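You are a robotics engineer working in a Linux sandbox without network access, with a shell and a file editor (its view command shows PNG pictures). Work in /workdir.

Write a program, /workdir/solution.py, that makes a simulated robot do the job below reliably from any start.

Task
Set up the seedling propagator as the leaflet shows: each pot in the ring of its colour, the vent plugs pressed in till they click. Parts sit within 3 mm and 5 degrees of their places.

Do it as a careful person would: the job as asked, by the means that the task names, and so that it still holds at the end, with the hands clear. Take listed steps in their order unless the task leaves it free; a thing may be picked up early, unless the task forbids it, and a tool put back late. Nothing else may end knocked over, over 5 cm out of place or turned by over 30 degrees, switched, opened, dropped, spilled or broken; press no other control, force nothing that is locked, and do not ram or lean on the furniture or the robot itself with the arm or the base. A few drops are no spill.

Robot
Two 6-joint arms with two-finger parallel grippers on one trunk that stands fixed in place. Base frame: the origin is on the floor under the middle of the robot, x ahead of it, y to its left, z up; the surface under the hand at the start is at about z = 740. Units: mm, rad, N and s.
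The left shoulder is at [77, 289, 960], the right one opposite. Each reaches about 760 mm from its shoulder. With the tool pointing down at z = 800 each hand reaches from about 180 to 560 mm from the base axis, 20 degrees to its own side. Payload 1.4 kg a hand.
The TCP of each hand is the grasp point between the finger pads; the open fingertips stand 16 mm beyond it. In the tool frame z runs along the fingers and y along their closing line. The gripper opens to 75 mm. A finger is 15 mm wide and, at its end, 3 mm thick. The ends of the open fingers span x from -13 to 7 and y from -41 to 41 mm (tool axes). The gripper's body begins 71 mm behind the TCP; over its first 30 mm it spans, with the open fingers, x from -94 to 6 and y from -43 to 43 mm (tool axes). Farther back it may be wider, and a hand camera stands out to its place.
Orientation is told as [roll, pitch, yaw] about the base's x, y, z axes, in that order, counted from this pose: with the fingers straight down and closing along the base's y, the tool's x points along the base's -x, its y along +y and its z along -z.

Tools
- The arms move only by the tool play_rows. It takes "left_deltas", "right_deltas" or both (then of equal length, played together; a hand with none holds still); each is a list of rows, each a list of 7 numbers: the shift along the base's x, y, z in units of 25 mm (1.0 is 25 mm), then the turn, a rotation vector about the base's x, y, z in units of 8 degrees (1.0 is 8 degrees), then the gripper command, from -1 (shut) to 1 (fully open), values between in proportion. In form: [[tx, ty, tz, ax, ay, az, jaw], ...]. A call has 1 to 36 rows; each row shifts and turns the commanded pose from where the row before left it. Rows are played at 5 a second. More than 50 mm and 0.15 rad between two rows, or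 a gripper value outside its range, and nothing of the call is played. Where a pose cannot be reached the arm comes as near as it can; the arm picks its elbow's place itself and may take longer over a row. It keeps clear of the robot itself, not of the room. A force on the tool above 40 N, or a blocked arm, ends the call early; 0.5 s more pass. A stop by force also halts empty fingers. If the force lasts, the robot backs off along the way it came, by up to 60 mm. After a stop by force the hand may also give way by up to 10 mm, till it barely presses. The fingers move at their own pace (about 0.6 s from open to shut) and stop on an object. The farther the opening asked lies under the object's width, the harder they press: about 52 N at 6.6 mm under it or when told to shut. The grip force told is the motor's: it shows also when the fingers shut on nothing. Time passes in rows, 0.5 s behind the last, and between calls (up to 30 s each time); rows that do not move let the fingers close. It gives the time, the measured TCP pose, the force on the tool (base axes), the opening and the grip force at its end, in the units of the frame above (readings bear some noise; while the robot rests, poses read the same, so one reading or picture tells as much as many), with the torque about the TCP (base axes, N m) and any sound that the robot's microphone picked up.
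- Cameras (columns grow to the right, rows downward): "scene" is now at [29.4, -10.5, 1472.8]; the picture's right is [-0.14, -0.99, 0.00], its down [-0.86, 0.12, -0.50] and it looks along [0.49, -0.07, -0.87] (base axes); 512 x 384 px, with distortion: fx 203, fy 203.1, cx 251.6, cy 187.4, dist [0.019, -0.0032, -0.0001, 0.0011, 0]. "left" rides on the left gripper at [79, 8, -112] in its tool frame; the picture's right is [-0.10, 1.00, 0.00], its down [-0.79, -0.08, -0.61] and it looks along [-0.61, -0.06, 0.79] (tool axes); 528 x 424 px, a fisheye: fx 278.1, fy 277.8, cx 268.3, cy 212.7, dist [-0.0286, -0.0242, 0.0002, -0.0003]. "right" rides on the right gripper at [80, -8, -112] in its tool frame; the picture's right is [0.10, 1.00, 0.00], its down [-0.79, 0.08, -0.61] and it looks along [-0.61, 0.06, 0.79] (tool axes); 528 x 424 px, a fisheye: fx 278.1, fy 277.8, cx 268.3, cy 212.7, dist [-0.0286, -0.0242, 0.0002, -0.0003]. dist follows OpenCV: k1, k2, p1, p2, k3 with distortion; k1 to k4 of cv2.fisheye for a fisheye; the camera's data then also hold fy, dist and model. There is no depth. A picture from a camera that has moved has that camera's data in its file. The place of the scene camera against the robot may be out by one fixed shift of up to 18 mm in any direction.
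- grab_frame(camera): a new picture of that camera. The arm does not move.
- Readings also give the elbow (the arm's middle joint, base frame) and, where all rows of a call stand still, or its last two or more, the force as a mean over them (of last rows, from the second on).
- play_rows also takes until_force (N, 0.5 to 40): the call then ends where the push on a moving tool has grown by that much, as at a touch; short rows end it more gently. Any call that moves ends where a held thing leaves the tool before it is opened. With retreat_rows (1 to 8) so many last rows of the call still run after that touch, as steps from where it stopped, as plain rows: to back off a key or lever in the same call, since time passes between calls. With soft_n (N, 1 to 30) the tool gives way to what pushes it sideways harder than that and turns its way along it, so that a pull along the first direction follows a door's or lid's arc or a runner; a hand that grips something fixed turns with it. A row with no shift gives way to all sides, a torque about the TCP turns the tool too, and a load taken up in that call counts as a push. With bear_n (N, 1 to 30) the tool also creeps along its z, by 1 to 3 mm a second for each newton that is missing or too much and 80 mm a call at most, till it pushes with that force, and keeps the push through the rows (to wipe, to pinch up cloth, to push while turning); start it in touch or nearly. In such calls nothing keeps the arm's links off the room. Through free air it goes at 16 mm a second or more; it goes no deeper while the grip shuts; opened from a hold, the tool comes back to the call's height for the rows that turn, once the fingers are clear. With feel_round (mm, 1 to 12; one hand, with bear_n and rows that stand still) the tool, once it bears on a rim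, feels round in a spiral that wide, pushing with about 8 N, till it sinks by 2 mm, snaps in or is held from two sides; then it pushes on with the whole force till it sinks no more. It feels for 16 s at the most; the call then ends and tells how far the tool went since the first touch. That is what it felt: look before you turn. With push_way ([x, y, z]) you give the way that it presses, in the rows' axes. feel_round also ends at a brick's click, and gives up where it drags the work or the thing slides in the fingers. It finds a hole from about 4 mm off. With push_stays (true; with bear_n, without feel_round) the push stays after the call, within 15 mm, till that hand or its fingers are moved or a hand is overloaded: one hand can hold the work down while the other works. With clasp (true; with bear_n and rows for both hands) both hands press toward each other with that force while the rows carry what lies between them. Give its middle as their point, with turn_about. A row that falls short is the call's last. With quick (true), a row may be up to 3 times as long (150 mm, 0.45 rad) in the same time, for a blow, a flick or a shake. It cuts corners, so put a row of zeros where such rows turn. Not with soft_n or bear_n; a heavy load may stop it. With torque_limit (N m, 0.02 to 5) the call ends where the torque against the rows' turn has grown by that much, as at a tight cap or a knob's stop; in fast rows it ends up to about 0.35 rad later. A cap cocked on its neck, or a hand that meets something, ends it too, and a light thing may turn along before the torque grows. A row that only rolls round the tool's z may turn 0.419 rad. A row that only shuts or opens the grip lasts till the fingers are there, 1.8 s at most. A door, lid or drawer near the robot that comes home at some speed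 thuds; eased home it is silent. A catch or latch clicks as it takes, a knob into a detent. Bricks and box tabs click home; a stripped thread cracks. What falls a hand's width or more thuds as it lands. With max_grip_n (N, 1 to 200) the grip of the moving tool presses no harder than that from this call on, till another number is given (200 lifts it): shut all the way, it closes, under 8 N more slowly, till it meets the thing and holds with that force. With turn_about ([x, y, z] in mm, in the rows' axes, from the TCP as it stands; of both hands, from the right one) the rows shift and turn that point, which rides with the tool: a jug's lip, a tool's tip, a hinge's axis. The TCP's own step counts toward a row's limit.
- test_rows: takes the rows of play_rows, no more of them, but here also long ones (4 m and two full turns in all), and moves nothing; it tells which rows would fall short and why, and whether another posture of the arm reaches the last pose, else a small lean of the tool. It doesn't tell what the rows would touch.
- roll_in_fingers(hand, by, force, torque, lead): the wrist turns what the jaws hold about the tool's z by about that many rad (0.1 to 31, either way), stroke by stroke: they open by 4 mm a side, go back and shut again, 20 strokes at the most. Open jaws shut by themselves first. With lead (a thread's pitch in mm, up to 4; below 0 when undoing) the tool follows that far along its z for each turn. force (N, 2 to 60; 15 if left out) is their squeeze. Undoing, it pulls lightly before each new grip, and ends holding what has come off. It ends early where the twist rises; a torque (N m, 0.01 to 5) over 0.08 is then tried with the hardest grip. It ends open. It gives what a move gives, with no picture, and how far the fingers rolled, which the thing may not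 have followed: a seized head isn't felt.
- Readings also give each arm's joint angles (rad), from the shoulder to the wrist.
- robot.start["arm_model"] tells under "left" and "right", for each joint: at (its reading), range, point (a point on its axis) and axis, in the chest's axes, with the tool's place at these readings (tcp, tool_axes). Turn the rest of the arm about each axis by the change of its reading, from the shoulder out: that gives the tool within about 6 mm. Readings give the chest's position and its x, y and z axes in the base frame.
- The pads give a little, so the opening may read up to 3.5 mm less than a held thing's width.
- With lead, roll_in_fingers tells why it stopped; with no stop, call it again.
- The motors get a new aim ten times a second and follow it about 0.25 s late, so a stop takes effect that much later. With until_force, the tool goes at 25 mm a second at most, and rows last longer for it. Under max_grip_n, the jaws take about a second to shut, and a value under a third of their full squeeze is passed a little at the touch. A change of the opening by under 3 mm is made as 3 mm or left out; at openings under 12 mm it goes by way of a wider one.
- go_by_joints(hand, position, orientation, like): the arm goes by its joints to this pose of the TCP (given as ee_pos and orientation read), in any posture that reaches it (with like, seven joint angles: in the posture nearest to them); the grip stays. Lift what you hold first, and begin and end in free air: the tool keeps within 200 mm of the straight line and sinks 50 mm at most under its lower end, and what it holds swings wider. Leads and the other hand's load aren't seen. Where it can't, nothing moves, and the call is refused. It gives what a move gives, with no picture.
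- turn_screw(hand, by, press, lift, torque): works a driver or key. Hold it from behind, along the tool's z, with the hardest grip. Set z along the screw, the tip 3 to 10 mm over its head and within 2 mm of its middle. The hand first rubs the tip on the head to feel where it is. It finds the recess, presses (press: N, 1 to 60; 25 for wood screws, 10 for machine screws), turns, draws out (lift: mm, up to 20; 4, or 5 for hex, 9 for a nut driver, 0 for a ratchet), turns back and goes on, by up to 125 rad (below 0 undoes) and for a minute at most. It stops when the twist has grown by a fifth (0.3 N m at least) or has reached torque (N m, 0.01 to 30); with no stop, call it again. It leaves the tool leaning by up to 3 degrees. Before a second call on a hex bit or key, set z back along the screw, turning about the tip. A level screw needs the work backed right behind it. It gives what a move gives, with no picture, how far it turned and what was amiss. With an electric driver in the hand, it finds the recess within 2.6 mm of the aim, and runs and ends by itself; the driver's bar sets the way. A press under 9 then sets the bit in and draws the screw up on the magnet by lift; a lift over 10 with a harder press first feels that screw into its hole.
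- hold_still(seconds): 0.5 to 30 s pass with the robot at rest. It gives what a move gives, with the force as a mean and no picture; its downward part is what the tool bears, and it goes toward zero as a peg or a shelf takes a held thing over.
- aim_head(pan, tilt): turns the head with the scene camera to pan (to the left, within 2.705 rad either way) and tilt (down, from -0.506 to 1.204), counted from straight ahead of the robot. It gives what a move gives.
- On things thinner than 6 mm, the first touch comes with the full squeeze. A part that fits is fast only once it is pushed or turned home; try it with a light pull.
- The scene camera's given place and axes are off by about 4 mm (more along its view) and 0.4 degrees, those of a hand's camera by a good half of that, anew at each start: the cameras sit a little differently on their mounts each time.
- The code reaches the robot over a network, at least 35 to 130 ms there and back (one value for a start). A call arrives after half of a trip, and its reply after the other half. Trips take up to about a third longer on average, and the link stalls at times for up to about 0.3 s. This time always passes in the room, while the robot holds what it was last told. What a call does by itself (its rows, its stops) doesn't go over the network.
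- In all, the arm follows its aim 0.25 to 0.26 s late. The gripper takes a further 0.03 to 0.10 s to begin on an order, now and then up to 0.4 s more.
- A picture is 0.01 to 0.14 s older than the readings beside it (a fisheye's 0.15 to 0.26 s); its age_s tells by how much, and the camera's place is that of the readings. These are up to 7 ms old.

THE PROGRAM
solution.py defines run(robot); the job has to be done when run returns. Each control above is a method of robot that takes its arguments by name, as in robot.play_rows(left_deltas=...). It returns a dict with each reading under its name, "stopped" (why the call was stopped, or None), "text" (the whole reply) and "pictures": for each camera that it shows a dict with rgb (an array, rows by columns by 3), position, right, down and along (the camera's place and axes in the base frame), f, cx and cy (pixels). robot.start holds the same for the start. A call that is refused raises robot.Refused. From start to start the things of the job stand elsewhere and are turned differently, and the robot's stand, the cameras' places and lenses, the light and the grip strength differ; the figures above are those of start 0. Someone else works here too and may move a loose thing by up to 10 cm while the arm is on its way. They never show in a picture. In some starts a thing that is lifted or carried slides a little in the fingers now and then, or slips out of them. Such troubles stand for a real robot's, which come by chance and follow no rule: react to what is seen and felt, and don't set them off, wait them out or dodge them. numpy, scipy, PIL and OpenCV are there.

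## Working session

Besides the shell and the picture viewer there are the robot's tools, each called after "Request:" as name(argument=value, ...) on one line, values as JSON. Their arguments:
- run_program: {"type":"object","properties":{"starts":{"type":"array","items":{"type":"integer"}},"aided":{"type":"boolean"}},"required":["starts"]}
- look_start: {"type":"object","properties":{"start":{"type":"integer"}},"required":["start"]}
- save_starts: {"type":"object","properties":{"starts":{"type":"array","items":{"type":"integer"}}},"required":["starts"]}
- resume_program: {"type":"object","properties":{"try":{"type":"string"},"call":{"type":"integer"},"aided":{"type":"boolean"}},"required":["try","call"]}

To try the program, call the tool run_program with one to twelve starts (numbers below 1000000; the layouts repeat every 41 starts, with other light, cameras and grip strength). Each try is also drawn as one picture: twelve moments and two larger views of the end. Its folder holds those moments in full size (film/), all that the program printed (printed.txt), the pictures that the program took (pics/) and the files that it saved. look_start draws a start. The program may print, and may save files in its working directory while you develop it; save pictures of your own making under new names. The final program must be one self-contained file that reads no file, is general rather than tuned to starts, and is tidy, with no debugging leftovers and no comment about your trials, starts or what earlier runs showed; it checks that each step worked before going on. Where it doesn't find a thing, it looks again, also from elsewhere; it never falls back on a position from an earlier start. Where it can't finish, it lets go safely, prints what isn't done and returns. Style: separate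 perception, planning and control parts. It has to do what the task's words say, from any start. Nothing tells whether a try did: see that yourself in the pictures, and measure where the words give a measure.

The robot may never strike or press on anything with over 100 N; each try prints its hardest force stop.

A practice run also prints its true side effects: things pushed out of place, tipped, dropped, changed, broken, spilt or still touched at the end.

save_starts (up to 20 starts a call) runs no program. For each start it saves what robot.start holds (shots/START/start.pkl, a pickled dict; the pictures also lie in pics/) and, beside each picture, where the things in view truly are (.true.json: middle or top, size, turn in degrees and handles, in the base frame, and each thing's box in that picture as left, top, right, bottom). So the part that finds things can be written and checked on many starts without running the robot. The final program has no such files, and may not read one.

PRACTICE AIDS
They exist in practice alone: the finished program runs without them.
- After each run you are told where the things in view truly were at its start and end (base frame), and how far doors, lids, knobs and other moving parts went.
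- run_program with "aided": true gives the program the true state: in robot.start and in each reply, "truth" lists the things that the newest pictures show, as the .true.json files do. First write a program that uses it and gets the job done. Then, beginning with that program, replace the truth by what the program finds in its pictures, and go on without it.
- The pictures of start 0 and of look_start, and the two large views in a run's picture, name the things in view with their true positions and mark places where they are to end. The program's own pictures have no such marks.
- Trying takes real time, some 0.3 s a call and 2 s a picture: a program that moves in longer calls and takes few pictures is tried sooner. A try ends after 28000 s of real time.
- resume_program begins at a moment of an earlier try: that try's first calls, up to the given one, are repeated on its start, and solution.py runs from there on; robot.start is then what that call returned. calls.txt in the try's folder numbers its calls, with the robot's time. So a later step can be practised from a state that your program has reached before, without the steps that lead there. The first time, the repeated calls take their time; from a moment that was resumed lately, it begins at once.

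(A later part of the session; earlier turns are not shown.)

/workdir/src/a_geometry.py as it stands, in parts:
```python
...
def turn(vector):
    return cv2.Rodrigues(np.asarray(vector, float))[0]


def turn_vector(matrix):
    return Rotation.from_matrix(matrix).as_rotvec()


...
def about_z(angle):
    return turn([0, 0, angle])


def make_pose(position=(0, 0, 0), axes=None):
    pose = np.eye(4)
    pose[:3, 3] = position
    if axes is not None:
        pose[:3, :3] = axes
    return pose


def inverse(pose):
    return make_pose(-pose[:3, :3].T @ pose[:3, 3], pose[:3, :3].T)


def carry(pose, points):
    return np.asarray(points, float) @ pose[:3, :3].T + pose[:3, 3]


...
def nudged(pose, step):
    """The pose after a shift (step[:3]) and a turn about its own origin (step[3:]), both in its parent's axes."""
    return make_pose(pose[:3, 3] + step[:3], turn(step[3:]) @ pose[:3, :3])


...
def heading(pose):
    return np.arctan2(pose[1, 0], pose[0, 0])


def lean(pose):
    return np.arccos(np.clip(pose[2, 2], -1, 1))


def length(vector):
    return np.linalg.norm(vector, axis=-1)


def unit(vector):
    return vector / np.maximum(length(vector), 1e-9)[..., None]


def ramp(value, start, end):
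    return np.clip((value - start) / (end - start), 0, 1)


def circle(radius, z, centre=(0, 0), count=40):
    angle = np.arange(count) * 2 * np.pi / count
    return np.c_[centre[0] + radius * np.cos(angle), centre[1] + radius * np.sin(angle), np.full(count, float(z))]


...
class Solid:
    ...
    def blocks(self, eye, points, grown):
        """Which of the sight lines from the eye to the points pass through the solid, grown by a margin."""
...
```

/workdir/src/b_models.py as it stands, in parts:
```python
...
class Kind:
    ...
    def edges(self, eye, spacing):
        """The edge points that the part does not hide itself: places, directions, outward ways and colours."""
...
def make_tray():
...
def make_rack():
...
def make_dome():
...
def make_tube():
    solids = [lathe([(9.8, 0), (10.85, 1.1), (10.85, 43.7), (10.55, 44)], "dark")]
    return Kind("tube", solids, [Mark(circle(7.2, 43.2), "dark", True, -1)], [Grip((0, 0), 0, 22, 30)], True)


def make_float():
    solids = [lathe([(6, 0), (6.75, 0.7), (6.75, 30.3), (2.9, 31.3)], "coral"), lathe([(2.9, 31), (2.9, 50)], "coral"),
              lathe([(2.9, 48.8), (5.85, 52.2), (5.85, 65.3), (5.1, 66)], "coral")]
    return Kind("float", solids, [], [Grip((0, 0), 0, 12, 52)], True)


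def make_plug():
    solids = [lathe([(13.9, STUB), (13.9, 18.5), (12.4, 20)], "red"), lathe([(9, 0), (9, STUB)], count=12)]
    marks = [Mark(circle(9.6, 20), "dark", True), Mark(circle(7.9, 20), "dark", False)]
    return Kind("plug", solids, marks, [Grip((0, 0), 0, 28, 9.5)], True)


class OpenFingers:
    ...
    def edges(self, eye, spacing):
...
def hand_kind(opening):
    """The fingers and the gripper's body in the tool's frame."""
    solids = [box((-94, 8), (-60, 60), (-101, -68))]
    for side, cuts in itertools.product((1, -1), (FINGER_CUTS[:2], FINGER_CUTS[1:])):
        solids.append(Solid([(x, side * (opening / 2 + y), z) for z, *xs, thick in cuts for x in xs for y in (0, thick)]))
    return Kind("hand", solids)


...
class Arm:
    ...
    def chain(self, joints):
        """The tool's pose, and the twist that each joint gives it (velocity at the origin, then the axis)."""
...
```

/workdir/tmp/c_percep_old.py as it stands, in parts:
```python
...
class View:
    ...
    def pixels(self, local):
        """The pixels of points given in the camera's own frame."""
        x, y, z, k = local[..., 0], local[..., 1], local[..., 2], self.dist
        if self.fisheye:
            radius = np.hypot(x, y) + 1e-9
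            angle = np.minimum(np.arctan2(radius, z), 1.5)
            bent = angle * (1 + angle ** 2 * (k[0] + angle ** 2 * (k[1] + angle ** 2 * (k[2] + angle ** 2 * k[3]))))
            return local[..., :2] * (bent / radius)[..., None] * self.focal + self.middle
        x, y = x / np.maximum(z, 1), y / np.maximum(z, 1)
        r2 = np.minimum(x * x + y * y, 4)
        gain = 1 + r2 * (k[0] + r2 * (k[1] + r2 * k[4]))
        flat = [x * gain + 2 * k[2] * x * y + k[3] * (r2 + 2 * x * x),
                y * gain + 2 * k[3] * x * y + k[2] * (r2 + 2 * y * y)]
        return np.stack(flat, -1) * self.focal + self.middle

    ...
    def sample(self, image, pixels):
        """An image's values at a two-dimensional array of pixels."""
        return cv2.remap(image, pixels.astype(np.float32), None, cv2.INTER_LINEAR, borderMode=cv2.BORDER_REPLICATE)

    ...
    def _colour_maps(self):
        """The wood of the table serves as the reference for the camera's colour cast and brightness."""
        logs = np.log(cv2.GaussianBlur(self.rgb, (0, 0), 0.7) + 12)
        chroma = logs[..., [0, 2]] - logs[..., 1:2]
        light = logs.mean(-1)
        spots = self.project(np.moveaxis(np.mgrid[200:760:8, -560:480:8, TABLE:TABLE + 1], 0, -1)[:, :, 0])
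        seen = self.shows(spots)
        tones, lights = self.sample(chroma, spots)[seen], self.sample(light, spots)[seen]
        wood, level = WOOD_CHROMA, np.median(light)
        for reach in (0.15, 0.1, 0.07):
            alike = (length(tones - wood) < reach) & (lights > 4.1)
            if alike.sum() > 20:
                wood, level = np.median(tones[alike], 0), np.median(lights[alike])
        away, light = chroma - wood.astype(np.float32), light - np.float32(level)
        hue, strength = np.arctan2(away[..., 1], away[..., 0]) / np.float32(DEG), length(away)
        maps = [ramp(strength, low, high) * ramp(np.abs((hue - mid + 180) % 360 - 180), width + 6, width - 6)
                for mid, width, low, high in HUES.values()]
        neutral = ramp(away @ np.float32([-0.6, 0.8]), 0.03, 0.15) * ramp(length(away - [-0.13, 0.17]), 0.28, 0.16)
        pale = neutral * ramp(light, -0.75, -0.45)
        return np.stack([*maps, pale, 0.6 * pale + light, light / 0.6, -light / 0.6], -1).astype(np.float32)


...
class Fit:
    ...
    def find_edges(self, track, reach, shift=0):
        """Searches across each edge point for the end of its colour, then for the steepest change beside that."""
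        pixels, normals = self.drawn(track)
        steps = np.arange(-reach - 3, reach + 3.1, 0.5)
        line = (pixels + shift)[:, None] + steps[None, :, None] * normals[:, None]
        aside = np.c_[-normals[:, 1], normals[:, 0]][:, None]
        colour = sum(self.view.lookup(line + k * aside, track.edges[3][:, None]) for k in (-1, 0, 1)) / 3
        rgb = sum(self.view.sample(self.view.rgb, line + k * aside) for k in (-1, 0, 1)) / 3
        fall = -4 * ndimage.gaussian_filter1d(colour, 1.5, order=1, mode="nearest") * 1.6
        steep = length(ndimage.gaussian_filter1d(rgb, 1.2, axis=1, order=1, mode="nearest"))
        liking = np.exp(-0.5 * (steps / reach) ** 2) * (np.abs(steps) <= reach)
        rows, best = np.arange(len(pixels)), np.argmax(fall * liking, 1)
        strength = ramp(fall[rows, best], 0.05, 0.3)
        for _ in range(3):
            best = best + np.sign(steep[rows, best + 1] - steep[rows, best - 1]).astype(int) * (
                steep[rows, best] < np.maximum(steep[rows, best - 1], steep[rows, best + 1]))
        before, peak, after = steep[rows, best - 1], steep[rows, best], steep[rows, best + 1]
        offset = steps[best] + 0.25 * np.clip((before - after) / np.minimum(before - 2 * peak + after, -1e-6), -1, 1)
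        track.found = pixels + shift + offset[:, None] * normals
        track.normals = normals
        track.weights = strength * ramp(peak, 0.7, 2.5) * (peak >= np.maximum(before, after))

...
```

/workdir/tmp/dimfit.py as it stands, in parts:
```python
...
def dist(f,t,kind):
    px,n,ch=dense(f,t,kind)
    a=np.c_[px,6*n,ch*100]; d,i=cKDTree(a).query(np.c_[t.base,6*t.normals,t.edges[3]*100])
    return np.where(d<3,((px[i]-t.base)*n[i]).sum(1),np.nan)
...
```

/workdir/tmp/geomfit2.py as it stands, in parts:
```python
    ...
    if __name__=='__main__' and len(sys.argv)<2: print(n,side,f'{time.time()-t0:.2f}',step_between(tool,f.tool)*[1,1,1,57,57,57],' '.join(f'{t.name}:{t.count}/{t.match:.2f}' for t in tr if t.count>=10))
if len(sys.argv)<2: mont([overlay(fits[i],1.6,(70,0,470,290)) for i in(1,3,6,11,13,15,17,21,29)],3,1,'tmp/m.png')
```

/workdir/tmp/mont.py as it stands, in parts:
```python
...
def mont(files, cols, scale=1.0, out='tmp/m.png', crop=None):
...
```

```bash
cd /workdir && cat > src/c_percep.py <<'E'


# ======================================================================================================================
# Perception
# ======================================================================================================================

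WOOD_CHROMA = np.array([0.13, -0.17])
# For the first six COLOURS, seen from the wood's chroma: hue (degrees), its half width, least and full strength.
HUES = [(192, 27, 0.14, 0.36), (135, 25, 0.27, 0.45), (277, 20, 0.12, 0.35), (326, 24, 0.10, 0.30),
        (339, 17, 0.20, 0.50), (4, 15, 0.18, 0.45)]


def spread(level=0.0, upright=0.0, tilt=0.0, yaw=0.0):
    """Standard deviations of a pose: in x and y, in z, and (in degrees) about x and y and about z."""
    return np.maximum([level, level, upright, tilt * DEG, tilt * DEG, yaw * DEG], [0.02] * 3 + [1e-4] * 3)


class View:
    """A picture of a hand's fisheye camera, with one map for each colour that the parts have."""

    def __init__(self, picture, camera):
        self.rgb = picture["rgb"].astype(np.float32)
        self.size = np.array(self.rgb.shape[1::-1])
        self.focal = np.array([picture["f"], picture["fy"]])
        self.middle = np.array([picture["cx"], picture["cy"]])
        self.dist = np.r_[1, picture["dist"]]
        self.maps = self._colour_maps(camera)

    def pixels(self, local):
        """The pixels of points given in the camera's own frame."""
        radius = np.hypot(local[..., 0], local[..., 1]) + 1e-9
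        angle = np.minimum(np.arctan2(radius, local[..., 2]), 1.4)
        bent = angle * np.polyval(self.dist[::-1], angle ** 2)
        return local[..., :2] * (bent / radius)[..., None] * self.focal + self.middle

    def shows(self, pixels):
        return ((pixels > 4) & (pixels < self.size - 5)).all(-1) & (length(pixels - self.middle) < 0.93 * self.focal[0])

    @staticmethod
    def sample(image, pixels):
        """An image's values at a two-dimensional array of pixels."""
        return cv2.remap(image, pixels.astype(np.float32), None, cv2.INTER_LINEAR, borderMode=cv2.BORDER_REPLICATE)

    def lookup(self, pixels, colours):
        """The value of each pixel in the map of its own colour."""
        column, row = np.moveaxis(np.clip(np.rint(pixels), 0, self.size - 1).astype(int), -1, 0)
        return self.maps[row, column, colours]

    def _colour_maps(self, camera):
        """The wood of the table serves as the reference for the camera's colour cast and brightness."""
        logs = np.log(cv2.GaussianBlur(self.rgb, (0, 0), 0.7) + 12)
        chroma, light = logs[..., [0, 2]] - logs[..., 1:2], logs.mean(-1)
        table = np.moveaxis(np.mgrid[200:760:8, -560:480:8, TABLE:TABLE + 1], 0, -1)[:, :, 0]
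        spots = self.pixels(carry(inverse(camera), table))
        tones, lights = (self.sample(image, spots)[self.shows(spots)] for image in (chroma, light))
        wood, level = WOOD_CHROMA, np.median(light)
        for reach in (0.15, 0.1, 0.07):
            alike = (length(tones - wood) < reach) & (lights > 4.1)
            if alike.sum() > 20:
                wood, level = np.median(tones[alike], 0), np.median(lights[alike])
        away, light = chroma - wood.astype(np.float32), light - np.float32(level)
        hue, strength = np.arctan2(away[..., 1], away[..., 0]) / np.float32(DEG), length(away)
        maps = [ramp(strength, low, high) * ramp(np.abs((hue - middle + 180) % 360 - 180), width + 6, width - 6)
                for middle, width, low, high in HUES]
        neutral = ramp(away @ np.float32([-0.6, 0.8]), 0.03, 0.15) * ramp(length(away + WOOD_CHROMA), 0.28, 0.16)
        pale = neutral * ramp(light, -0.75, -0.45)
        return np.stack([*maps, pale, 0.6 * pale + light, light / 0.6, -light / 0.6], -1).astype(np.float32)


class Frame:
    """A pose relative to a parent frame, or to the base if it has none."""

    def __init__(self, parent=None, pose=np.eye(4)):
        self.parent, self.pose = parent, pose

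    @property
    def world(self):
        return self.parent.world @ self.pose if self.parent else self.pose

    def lineage(self):
        return [self] + (self.parent.lineage() if self.parent else [])

    def move_by(self, step):
        self.pose = nudged(self.pose, step)

    def twists(self):
        """The twist in the base frame that each of the six numbers of a step gives."""
        axes = self.parent.world[:3, :3] if self.parent else np.eye(3)
        return np.block([[axes, np.cross(self.world[:3, 3], axes.T).T], [np.zeros((3, 3)), axes]])


class Thing(Frame):
    def __init__(self, kind, parent=None, pose=np.eye(4)):
        super().__init__(parent, pose)
        self.kind = kind


class Posture(Frame):
    """The tool's pose as the joints' readings give it, with offsets for the sag that the motors do not see."""

    def __init__(self, arm):
        super().__init__()
        self.arm, self.joints, self.offsets = arm, np.zeros(6), np.zeros(6)

    def read(self, joints):
        self.joints = joints
        self.pose, self._twists = self.arm.chain(joints + self.offsets)

    def move_by(self, step):
        self.offsets = self.offsets + step
        self.read(self.joints)

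    def twists(self):
        return self._twists


class Belief:
    """The frames whose poses are estimated, with the covariance of their errors (a Kalman filter's state)."""

    def __init__(self):
        self.frames, self.covariance = [], np.zeros((0, 0))

    def slot(self, frame):
        return slice(6 * self.frames.index(frame), 6 * self.frames.index(frame) + 6)

    def reset(self, frame, deviations, keep=0.0):
        """Forgets the frame's error, or all but a part of it, and gives it these deviations anew."""
        if frame not in self.frames:
            self.frames.append(frame)
            self.covariance = np.pad(self.covariance, (0, 6))
        self.covariance[self.slot(frame)] *= keep
        self.covariance[:, self.slot(frame)] *= keep
        self.loosen(frame, deviations * np.sqrt(1 - keep ** 2))

    def loosen(self, frame, deviations):
        self.covariance[self.slot(frame), self.slot(frame)] += np.diag(np.square(deviations))


class Track:
    """What one picture shows of one thing: how many edge points, which part of all, and how well they match."""

    def __init__(self, thing):
        self.thing, self.count, self.seen, self.match, self.fill = thing, 0, 0.0, 0.0, 0.0

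    @property
    def good(self):
        return self.count >= 10 and self.match >= 0.42


class Fit:
    """Updates a belief from one picture, by fitting the things' outlines to the edges in it."""

    def __init__(self, view, camera, belief, things, screens):
        self.view, self.camera, self.belief, self.screens = view, camera, belief, screens
        self.tracks = {thing: Track(thing) for thing in things}
        self.prior = np.linalg.inv(belief.covariance)
        self.normal, self.drift = self.prior, np.zeros(len(self.prior))

    def run(self):
        """Fits all things, then fits again without those that the picture does not bear out."""
        tracks = self._settle(list(self.tracks.values()), (6, 4, 3, 2), search=True)
        self._settle([track for track in tracks if track.good], (2, 1.5))
        self.belief.covariance = np.linalg.inv(self.normal)
        return self.tracks

    def _settle(self, tracks, reaches, search=False):
        for k, reach in enumerate(reaches):
            if k % 2 == 0:
                tracks = [track for track in tracks if self._choose_edges(track) >= 10]
            for track in tracks:
                self._find_edges(track, reach, self._best_shift(track) if search and k == 0 else 0)
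            for scale in (reach, reach / 2, reach / 3):
                self._improve(tracks, scale)
        return tracks

    def _choose_edges(self, track):
        """Picks the thing's edge points that nothing else hides."""
        camera, own = self.camera.world, track.thing.world
        points, ways, outward, colours = track.thing.kind.edges(carry(inverse(own), camera[:3, 3]), 0.011)
        keep = self.view.shows(self.view.pixels(carry(inverse(camera) @ own, points)))
        world = carry(own, points)
        world += 2.5 * unit(camera[:3, 3] - world)
        for other in self.screens:
            if other is not track.thing and keep.any():
                back = inverse(other.world)
                eye, local = carry(back, camera[:3, 3]), carry(back, world)
                if other.kind.hull.blocks(eye, local, 2).any():
                    for solid in (solid for solid in other.kind.solids if not solid.clear):
                        keep &= ~solid.blocks(eye, local, 1.0)
        track.points, track.ways, track.outward, track.colours = points[keep], ways[keep], outward[keep], colours[keep]
        track.count, track.seen = int(keep.sum()), keep.sum() / max(len(keep), 1)
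        return track.count

    def _draw(self, track):
        """The pixels of the edge points, and the normals there, which point away from the colour."""
        to_camera = inverse(self.camera.world) @ track.thing.world
        pixels, ahead, out = (self.view.pixels(carry(to_camera, track.points + 0.05 * way))
                              for way in (0, track.ways, track.outward))
        normals = unit(ahead - pixels)[:, ::-1] * [1, -1]
        track.normals = normals * np.where(((out - pixels) * normals).sum(1) < 0, -1, 1)[:, None]
        track.found = pixels
        return pixels, track.normals

    def _best_shift(self, track):
        """The shift in the picture, within the belief's doubt, at which the outline meets its colours best."""
        pixels, normals = self._draw(track)
        slopes = self._misses(track)[1][::4]
        reach = min(3.5 * np.sqrt(((slopes @ self.belief.covariance) * slopes).sum(1).max()), 40)
        if reach < 3:
            return 0
        pixels, normals, colours = (array[::max(1, len(pixels) // 90)] for array in (pixels, normals, track.colours))
        shifts = 2.0 * np.array(list(itertools.product(range(-int(reach / 2), int(reach / 2) + 1), repeat=2)))
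        spots = pixels + shifts[:, None]
        fall = self.view.lookup(spots - 2 * normals, colours) - self.view.lookup(spots + 2 * normals, colours)
        return shifts[np.argmax(np.clip(fall, -0.3, 0.6).mean(1) * (1 - 0.25 * (length(shifts) / reach) ** 2))]

    def _find_edges(self, track, reach, shift):
        """Searches across each edge point for the end of its colour, then for the steepest change beside that."""
        pixels, normals = self._draw(track)
        steps = np.arange(-reach - 3, reach + 3.1, 0.5)
        lines = [(pixels + shift + k * normals[:, ::-1] * [1, -1])[:, None] + steps[:, None] * normals[:, None]
                 for k in (-1, 0, 1)]
        colour = sum(self.view.lookup(line, track.colours[:, None]) for line in lines) / 3
        rgb = sum(self.view.sample(self.view.rgb, line) for line in lines) / 3
        fall = -6.4 * ndimage.gaussian_filter1d(colour, 1.5, order=1, mode="nearest")
        steep = length(ndimage.gaussian_filter1d(rgb, 1.2, axis=1, order=1, mode="nearest"))
        rows = np.arange(len(pixels))
        best = np.argmax((fall * np.exp(-0.5 * (steps / reach) ** 2))[:, 6:-6], 1) + 6
        strength = ramp(fall[rows, best], 0.05, 0.3)
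        for _ in range(3):
            best += np.argmax([steep[rows, best + k] for k in (-1, 0, 1)], 0) - 1
        before, peak, after = (steep[rows, best + k] for k in (-1, 0, 1))
        offset = steps[best] + 0.25 * np.clip((before - after) / np.minimum(before - 2 * peak + after, -1e-6), -1, 1)
        track.found = pixels + shift + offset[:, None] * normals
        track.weights = strength * ramp(peak, 0.7, 2.5) * (peak >= np.maximum(before, after))
        track.fill = np.clip(colour[:, 1:len(steps) // 2].max(1), 0, 1).mean()

    def _misses(self, track):
        """How far each edge point lies from its edge (pixels), and how that changes with the belief's frames."""
        points = carry(track.thing.world, track.points)
        moved = carry(inverse(self.camera.world), points + np.vstack([np.zeros(3), 0.01 * np.eye(3)])[:, None])
        across = ((self.view.pixels(moved) - track.found) * track.normals).sum(-1)
        slope = (across[1:] - across[0]).T / 0.01
        wrench, slopes = np.c_[slope, np.cross(points, slope)], np.zeros((len(points), len(self.prior)))
        for sign, frames in ((1, track.thing.lineage()), (-1, self.camera.lineage())):
            for frame in (frame for frame in frames if frame in self.belief.frames):
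                slopes[:, self.belief.slot(frame)] += sign * wrench @ frame.twists()
        return across[0], slopes

    def _improve(self, tracks, scale):
        """One robust Gauss-Newton step. The errors along one outline are alike, so many points count for less each."""
        self.normal, pull = self.prior.copy(), self.prior @ self.drift
        for track in tracks:
            miss, slopes = self._misses(track)
            trust = track.weights / (1 + (miss / scale) ** 2) / (max(0.45, 0.4 * scale) ** 2 * (1 + track.count / 60))
            self.normal += slopes.T @ (trust[:, None] * slopes)
            pull += slopes.T @ (trust * miss)
            track.match = (np.minimum(2 * track.weights, 1) * ramp(np.abs(miss), 1.6, 0.8)).mean()
        step = -np.linalg.solve(self.normal, pull)
        self.drift += step
        for frame in self.belief.frames:
            frame.move_by(step[self.belief.slot(frame)])


def try_pose(view, camera, kind, pose, deviations, screens):
    """Fits one part from a guessed pose with the camera held fixed; gives how sure the match is, and the pose."""
    thing, belief = Thing(kind, pose=pose), Belief()
    belief.reset(thing, deviations)
    track = Fit(view, Frame(pose=camera), belief, [thing], screens).run()[thing]
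    size = ramp(track.count, 8, 24 if kind.is_round else 150)
    return track.match * ramp(track.fill, 0.15, 0.6) * np.sqrt(size * ramp(track.seen, 0.1, 0.8)), thing.pose


class Finder:
    """Searches a stretch of the table for parts, in one picture that is laid flat at several heights."""
    CELL, RIM = 3.0, 45

    def __init__(self, view, camera, screens, low=(150, -740), high=(850, 580)):
        self.view, self.camera, self.screens = view, camera, screens
        x, y = (np.arange(a - self.RIM * self.CELL, b + self.RIM * self.CELL, self.CELL) for a, b in zip(low, high))
        self.cells = np.stack(np.meshgrid(x, y, [TABLE], indexing="ij"), -1)[:, :, 0]
        self.pixels = functools.lru_cache(None)(
            lambda level: view.pixels(carry(inverse(camera), self.cells + 6 * level * UP)).astype(np.float32))
        self.flat = functools.lru_cache(None)(self._flat)

    def _flat(self, level, colour):
        pixels = self.pixels(level)
        image = self.view.sample(np.clip(self.view.maps[..., colour], 0, 1), pixels) * self.view.shows(pixels)
        return cv2.GaussianBlur(image, (0, 0), 0.6)

    @staticmethod
    def _probes(kind, rest):
        """Points just inside and just outside the outline of a part that rests so, with their colours and signs."""
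        standing = kind.is_round and lean(rest) < 1
        points, _, outward, colours = kind.edges(carry(inverse(rest), [-280 * standing, 0, 400]), 0.012)
        chosen = np.flatnonzero(colours != COLOURS.index("light"))
        chosen = chosen[::max(1, len(chosen) // 40)]
        inside, outside = (2.5, 6) if kind.is_round else (3, 9)
        probes = np.vstack([points[chosen] - inside * outward[chosen], points[chosen] + outside * outward[chosen]])
        return carry(rest, probes), np.tile(colours[chosen], 2), np.repeat([1, -1], len(chosen)) / len(chosen)

    def guesses(self, kind, rest, count):
        """The poses at which the probes meet their colours best."""
        probes, colours, signs = self._probes(kind, rest)
        rows, columns = np.array(self.cells.shape[:2]) - 2 * self.RIM
        yaws = np.arange(0, 360, (45 if lean(rest) < 1 else 15) if kind.is_round else 8) * DEG
        scores = np.zeros((len(yaws), rows, columns), np.float32)
        for score, yaw in zip(scores, yaws):
            cells = np.rint(probes @ about_z(yaw).T / [self.CELL, self.CELL, 6]).astype(int) + [self.RIM, self.RIM, 0]
            for (i, j, level), colour, sign in zip(cells, colours, signs):
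                score += np.float32(sign) * self.flat(level, colour)[i:i + rows, j:j + columns]
        best = scores.max(0)
        peaks = np.argwhere((best == ndimage.maximum_filter(best, 13)) & (best > 0.2))
        peaks = sorted(peaks, key=lambda peak: -best[tuple(peak)])[:count]
        return [make_pose(self.cells[i + self.RIM, j + self.RIM], about_z(yaws[scores[:, i, j].argmax()]))
                for i, j in peaks]

    def find(self, kind, rest=np.eye(4), count=4):
        """Sightings of a kind of part: how sure each is, and its pose."""
        eye, sightings = self.camera[:3, 3], []
        for guess in self.guesses(kind, rest, count):
            deviations = spread(7, 10, 2, 0 if kind.is_round and lean(rest) < 1 else 6)
            quality, pose = try_pose(self.view, self.camera, kind, guess @ rest, deviations, self.screens)
            foot = pose @ inverse(rest)
            place = eye + (foot[:3, 3] - eye) * (TABLE - eye[2]) / (foot[2, 3] - eye[2])
            sightings.append((quality, make_pose(place, about_z(heading(foot))) @ rest))
        return sightings
E
cat > tmp/dev.py <<'E'
import os,glob,pickle,json,sys,time
for _f in sorted(glob.glob('/workdir/src/[a-z]_*.py')): exec(compile(open(_f).read(),_f,'exec'))
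sys.path.insert(0,'/workdir/tmp'); from mont import mont
np.set_printoptions(precision=2,suppress=True,linewidth=170)
LAY=pickle.load(open('/workdir/tmp/layouts.pkl','rb'))
NAMES={'green water tray':'tray','grey pot rack':'rack','clear dome':'dome','black gauge tube':'tube','orange float':'float','red vent plug':'plug',**{c+' seedling pot':c+' pot' for c in RINGS}}
def truth(s): return [(NAMES[t['name']],make_pose([*t['centre'][:2],740],about_z(t['yaw']*DEG))) for t in LAY[s%41] if t['name'] in NAMES]
def cam_of(p): return make_pose(p['position'],turn(turn_vector(np.array([p['right'],p['down'],p['along']],float).T)))
def tool_of(r,s): return make_pose(r[s+'_ee_pos'],Rotation.from_euler('xyz',r[s+'_orientation']).as_matrix()@FINGERS_DOWN)
def dots(rgb,uvs,scale=2,box=None):
    im=cv2.resize(rgb.astype(np.uint8)[...,::-1],None,fx=scale,fy=scale,interpolation=cv2.INTER_CUBIC)
    for uv,col in uvs:
        for u in uv:
            if np.all(np.abs(u)<2000): cv2.circle(im,tuple(np.round(((u+0.5)*scale-0.5)*16).astype(int)),10,col,-1,cv2.LINE_AA,4)
    if box is not None: im=im[max(0,int(box[1]*scale)):int(box[3]*scale),max(0,int(box[0]*scale)):int(box[2]*scale)]
    return im
E
cat > tmp/dettest.py <<'E'
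exec(open('/workdir/tmp/dev.py').read())
K=[make_tray(),make_rack(),make_dome(),*map(make_pot,RINGS),make_tube(),make_float(),make_plug()]
for s in map(int,sys.argv[1:]):
    st,L=pickle.load(open(f'runs/010_start{s}/log.pkl','rb')); TR=truth(s); out={k.name:[] for k in K}; t0=time.time()
    for e in L:
        for side,p in e.get('pics',{}).items():
            cam=cam_of(p); v=View(p,cam); f=Finder(v,cam,[Thing(hand_kind(75),pose=tool_of(e['r'],side))])
            for k in K:
                for q,P in f.find(k):
                    d,T=min(((length(P[:2,3]-T[:2,3]),T) for n,T in TR if n==k.name),key=lambda a:a[0])
                    ye=0 if k.is_round else (heading(P)-heading(T))/DEG
                    ye=(ye+180)%360-180 if k.name=='rack' else (ye+90)%180-90
                    out[k.name].append((q,d,ye,P[:2,3]))
    print('start',s,round(time.time()-t0),'s')
    for n,o in out.items():
        o.sort(key=lambda a:-a[0])
        print(f'  {n:11}',' '.join(f'{q:.2f}/{d:.0f}'+(f'/{y:.0f}' if y else '') for q,d,y,p in o if d<45 and q>0.2),'| FALSE',' '.join([f'{q:.2f}@{p[0]:.0f},{p[1]:.0f}' for q,d,y,p in o if d>=45 and q>0.3][:4]))
E
export OMP_NUM_THREADS=1 OPENBLAS_NUM_THREADS=1; python tmp/dettest.py 0 5 12 > tmp/o1.txt 2>&1 & python tmp/dettest.py 15 17 26 > tmp/o2.txt 2>&1; wait; cat tmp/o1.txt tmp/o2.txt
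```

```text
start 0 24 s
  tray        0.57/16/1 0.56/24/-1 0.52/5/1 0.48/11/-1 0.45/17/1 0.44/3/1 0.44/30/-1 0.43/4/1 0.43/28/-0 0.37/8/-0 0.37/8/-0 | FALSE 0.32@577,68 0.31@575,-44
  rack        0.99/10/1 0.99/10/1 0.99/10/1 0.96/6/1 0.96/6/1 0.96/6/1 0.66/34/-1 0.44/21/1 0.44/20/1 0.35/14/-2 0.33/6/1 | FALSE 
  dome        0.22/17/-0 | FALSE 
  yellow pot  1.00/12 0.89/22 0.88/5 0.86/22 0.86/7 0.64/39 0.62/38 0.46/43 | FALSE 0.99@391,-414 0.82@392,-418 0.79@392,-419 0.41@528,-209
  white pot   0.97/19 0.77/6 | FALSE 0.85@354,421 0.85@354,423 0.79@301,-386 0.77@487,-357
  blue pot    0.98/14 0.98/7 0.89/26 0.85/6 | FALSE 0.97@489,-419 0.85@494,-434 0.78@425,-195 0.78@426,-194
  orange pot  0.92/8 0.91/23 | FALSE 0.89@280,-472 0.80@416,-244 0.72@418,-269 0.53@280,-482
  tube        0.95/9 0.94/19 0.91/27 0.90/8 0.82/15 0.40/23 0.40/8 | FALSE 0.70@400,-361 0.69@581,83 0.61@182,-309 0.60@177,-231
  float       1.00/23 0.98/9 0.96/13 0.96/20 0.90/14 0.82/19 0.68/9 | FALSE 
  plug        0.98/9 0.67/36 0.67/15 0.63/6 0.60/9 0.60/21 0.59/6 0.57/20 0.57/10 0.55/31 0.51/23 0.42/17 | FALSE 
start 5 21 s
  tray        0.50/21/-1 0.48/19/-1 0.48/19/-1 0.46/12/2 0.45/10/2 0.41/12/2 0.31/22/1 0.30/17/-0 | FALSE 
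  rack        0.82/18/-1 0.81/7/-1 0.81/7/-1 0.81/7/-1 0.79/18/-1 0.49/23/1 0.33/21/-1 0.25/40/-33 0.25/21/1 0.23/19/-1 | FALSE 0.36@765,-431
  dome        0.89/20/2 0.61/22/-1 0.38/23/-1 | FALSE 
  yellow pot  0.99/15 0.98/9 0.97/11 0.96/10 0.92/17 0.92/11 0.90/9 0.88/9 0.46/25 | FALSE 0.33@644,-409
  white pot   0.93/11 0.93/6 0.74/16 0.59/12 | FALSE 0.75@480,323 0.54@660,-379 0.51@719,-441 0.46@701,-436
  blue pot    0.99/8 0.98/11 0.97/14 0.83/16 0.78/8 0.46/24 0.44/13 | FALSE 
  orange pot  1.00/12 1.00/14 0.98/15 0.97/15 0.95/16 0.94/3 0.90/11 0.69/17 | FALSE 
  tube        0.96/12 0.96/16 0.94/2 0.89/16 0.78/15 0.75/11 | FALSE 0.67@325,319 0.65@291,431 0.63@298,575 0.62@339,-264
  float       1.00/10 1.00/4 1.00/16 1.00/23 0.94/5 0.93/14 0.76/24 0.66/24 | FALSE 
  plug        0.76/6 0.72/8 0.72/7 0.71/22 0.69/21 0.68/8 0.62/24 0.59/25 0.59/24 0.58/21 0.57/15 0.57/29 0.56/15 0.34/8 | FALSE 
start 12 23 s
  tray        0.46/11/-0 0.43/17/-0 0.38/17/1 0.37/20/-3 0.35/31/-3 0.22/22/-3 0.21/24/87 | FALSE 0.64@425,-240
  rack        0.86/18/-4 0.45/25/-4 | FALSE 
  dome        0.92/3/-0 0.92/3/-0 0.88/7/0 0.86/10/0 0.59/8/-0 | FALSE 0.90@512,104
  yellow pot  0.99/32 0.96/34 0.88/29 0.81/21 0.79/35 0.59/40 0.32/43 | FALSE 0.53@419,-646 0.41@703,-511 0.31@416,-680
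  white pot   0.93/12 0.90/27 | FALSE 0.98@283,-382 0.79@344,280 0.70@345,258 0.58@332,283
  blue pot    0.99/21 0.88/21 0.83/32 | FALSE 0.62@467,-548
  orange pot  1.00/21 0.98/14 0.93/37 0.89/17 0.82/16 | FALSE 0.78@419,-523
  tube        0.90/8 0.87/6 0.85/9 0.38/3 | FALSE 0.96@363,183 0.86@364,196 0.68@176,-282 0.65@381,-398
  float       1.00/10 1.00/37 0.97/9 0.95/6 | FALSE 0.66@364,-28 0.57@360,-35
  plug        0.73/24 0.70/10 0.67/40 0.64/40 0.63/13 0.45/14 0.24/7 0.23/14 | FALSE 0.65@287,-158 0.59@589,-72
start 15 25 s
  tray        0.56/31/2 0.56/30/3 0.55/30/3 0.52/10/1 0.50/23/3 0.48/20/1 0.47/12/0 0.40/40/2 | FALSE 
  rack        0.61/17/3 0.61/17/2 0.48/19/3 0.46/19/3 0.35/19/1 | FALSE 0.43@659,-200 0.38@635,-184
  dome        0.93/14/1 0.91/14/1 0.87/9/1 0.86/9/1 0.86/22/1 0.73/19/1 0.43/41/1 | FALSE 0.31@318,-458
  yellow pot  1.00/28 0.94/14 0.92/8 0.90/8 0.89/27 0.87/15 0.79/9 | FALSE 0.40@581,-709 0.37@604,-750
  white pot   0.96/11 0.90/40 0.88/9 0.78/21 | FALSE 0.75@482,473 0.56@600,-683 0.53@600,-714 0.43@698,-274
  blue pot    0.98/8 0.94/17 0.94/13 0.83/16 | FALSE 0.81@497,-238
  orange pot  0.97/20 0.89/33 0.86/31 0.85/17 | FALSE 0.74@622,-76
  tube        0.94/8 0.89/10 0.88/20 0.86/11 0.85/23 0.62/33 | FALSE 0.67@341,154 0.62@268,336 0.60@697,130 0.60@301,483
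  float       1.00/30 0.97/21 0.97/8 0.94/10 0.76/24 | FALSE 
  plug        0.74/31 0.73/11 0.63/41 0.57/21 0.55/8 0.53/24 0.49/45 0.45/8 0.33/18 0.30/12 0.20/31 | FALSE 
start 17 24 s
  tray        0.66/14/-2 0.59/32/-1 0.59/18/-2 0.59/18/-2 0.46/23/2 0.29/41/-1 0.26/19/-4 0.22/17/3 0.21/17/3 | FALSE 
  rack        0.89/18/-2 0.89/18/-2 0.82/18/-3 0.82/18/-3 0.71/32/-2 0.63/40/-2 | FALSE 0.52@524,-517 0.47@529,-519
  dome        0.93/15/1 0.92/15/1 0.91/10/1 0.80/6/1 0.79/4/-3 0.79/4/-3 0.57/42/-2 0.28/45/5 | FALSE 
  yellow pot  1.00/37 0.98/38 0.96/39 0.93/27 0.90/14 0.89/19 0.54/33 0.46/33 | FALSE 0.83@426,-416 0.83@426,-417 0.55@415,-425 0.50@417,-425
  white pot   0.98/31 0.96/16 0.73/11 | FALSE 0.72@351,329 0.59@344,300 0.55@440,253 0.41@732,103
  blue pot    0.93/14 0.85/30 0.32/19 | FALSE 0.90@374,-492 0.67@463,-512 0.66@464,-512 0.65@464,-513
  orange pot  0.97/38 0.95/23 0.93/10 0.93/17 0.53/35 | FALSE 0.35@508,-493
  tube        0.92/18 0.91/23 0.88/13 0.86/26 0.85/11 0.75/22 0.70/25 | FALSE 0.67@392,-294 0.61@507,150 0.54@787,-119 0.53@477,152
  float       1.00/22 1.00/22 1.00/9 0.99/22 0.89/24 0.85/15 | FALSE 
  plug        0.99/13 0.87/9 0.71/10 0.69/10 0.68/6 0.65/16 0.62/19 0.56/35 0.56/17 0.53/12 0.34/16 0.27/15 | FALSE 
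start 26 23 s
  tray        0.61/9/-1 0.59/8/-2 0.56/13/-1 0.44/41/-3 0.36/17/-1 0.24/25/-1 | FALSE 0.35@574,-305 0.34@565,-305
  rack        0.65/20/-1 0.45/21/-1 0.36/22/-0 | FALSE 
  dome        0.94/38/-3 0.76/41/-3 0.28/35/2 0.21/18/-1 | FALSE 
  yellow pot  0.92/17 0.83/16 0.73/33 0.48/16 | FALSE 0.97@646,-301 0.81@646,-301 0.70@712,-422
  white pot   0.74/13 0.66/22 0.49/19 | FALSE 0.89@425,260 0.87@423,263 0.54@777,-371 0.45@779,-313
  blue pot    0.95/13 0.87/18 0.78/17 0.78/6 0.77/9 | FALSE 0.90@375,-375 0.76@376,-375 0.45@382,-395
  orange pot  1.00/16 1.00/20 0.95/23 0.90/12 | FALSE 0.90@458,-494 0.87@446,-465 0.73@460,-500 0.33@206,-406
  tube        0.97/19 0.93/32 0.89/31 0.86/11 0.66/17 | FALSE 0.87@439,84 0.64@264,377 0.63@699,-293 0.61@274,217
  float       1.00/29 1.00/3 1.00/10 1.00/15 1.00/15 | FALSE 0.82@446,-135
  plug        0.99/20 0.95/8 0.70/41 0.67/29 0.65/34 0.63/12 0.61/8 0.60/4 0.59/14 0.46/37 | FALSE 0.62@391,24 0.49@385,-249
```

```bash
cd /workdir && cat > tmp/t.py <<'E'
exec(open('/workdir/tmp/dev.py').read())
ims=[]
for s,i in((0,1),(0,4),(12,5),(26,5)):
    st,L=pickle.load(open(f'runs/010_start{s}/log.pkl','rb')); e=[e for e in L if 'pics' in e][i]; side,p=list(e['pics'].items())[0]
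    v=View(p,cam_of(p)); m=np.clip(v.maps,0,1)
    ims+=[p['rgb'][...,::-1],(255*m[...,[COLOURS.index(c) for c in('blue','green','red')]]).astype(np.uint8),(255*m[...,[COLOURS.index(c) for c in('pale','dark','coral')]]).astype(np.uint8)]
mont(ims,3,1.15,'tmp/m.png',(20,0,510,310))
E
python tmp/t.py
```

```text
(no output)
```

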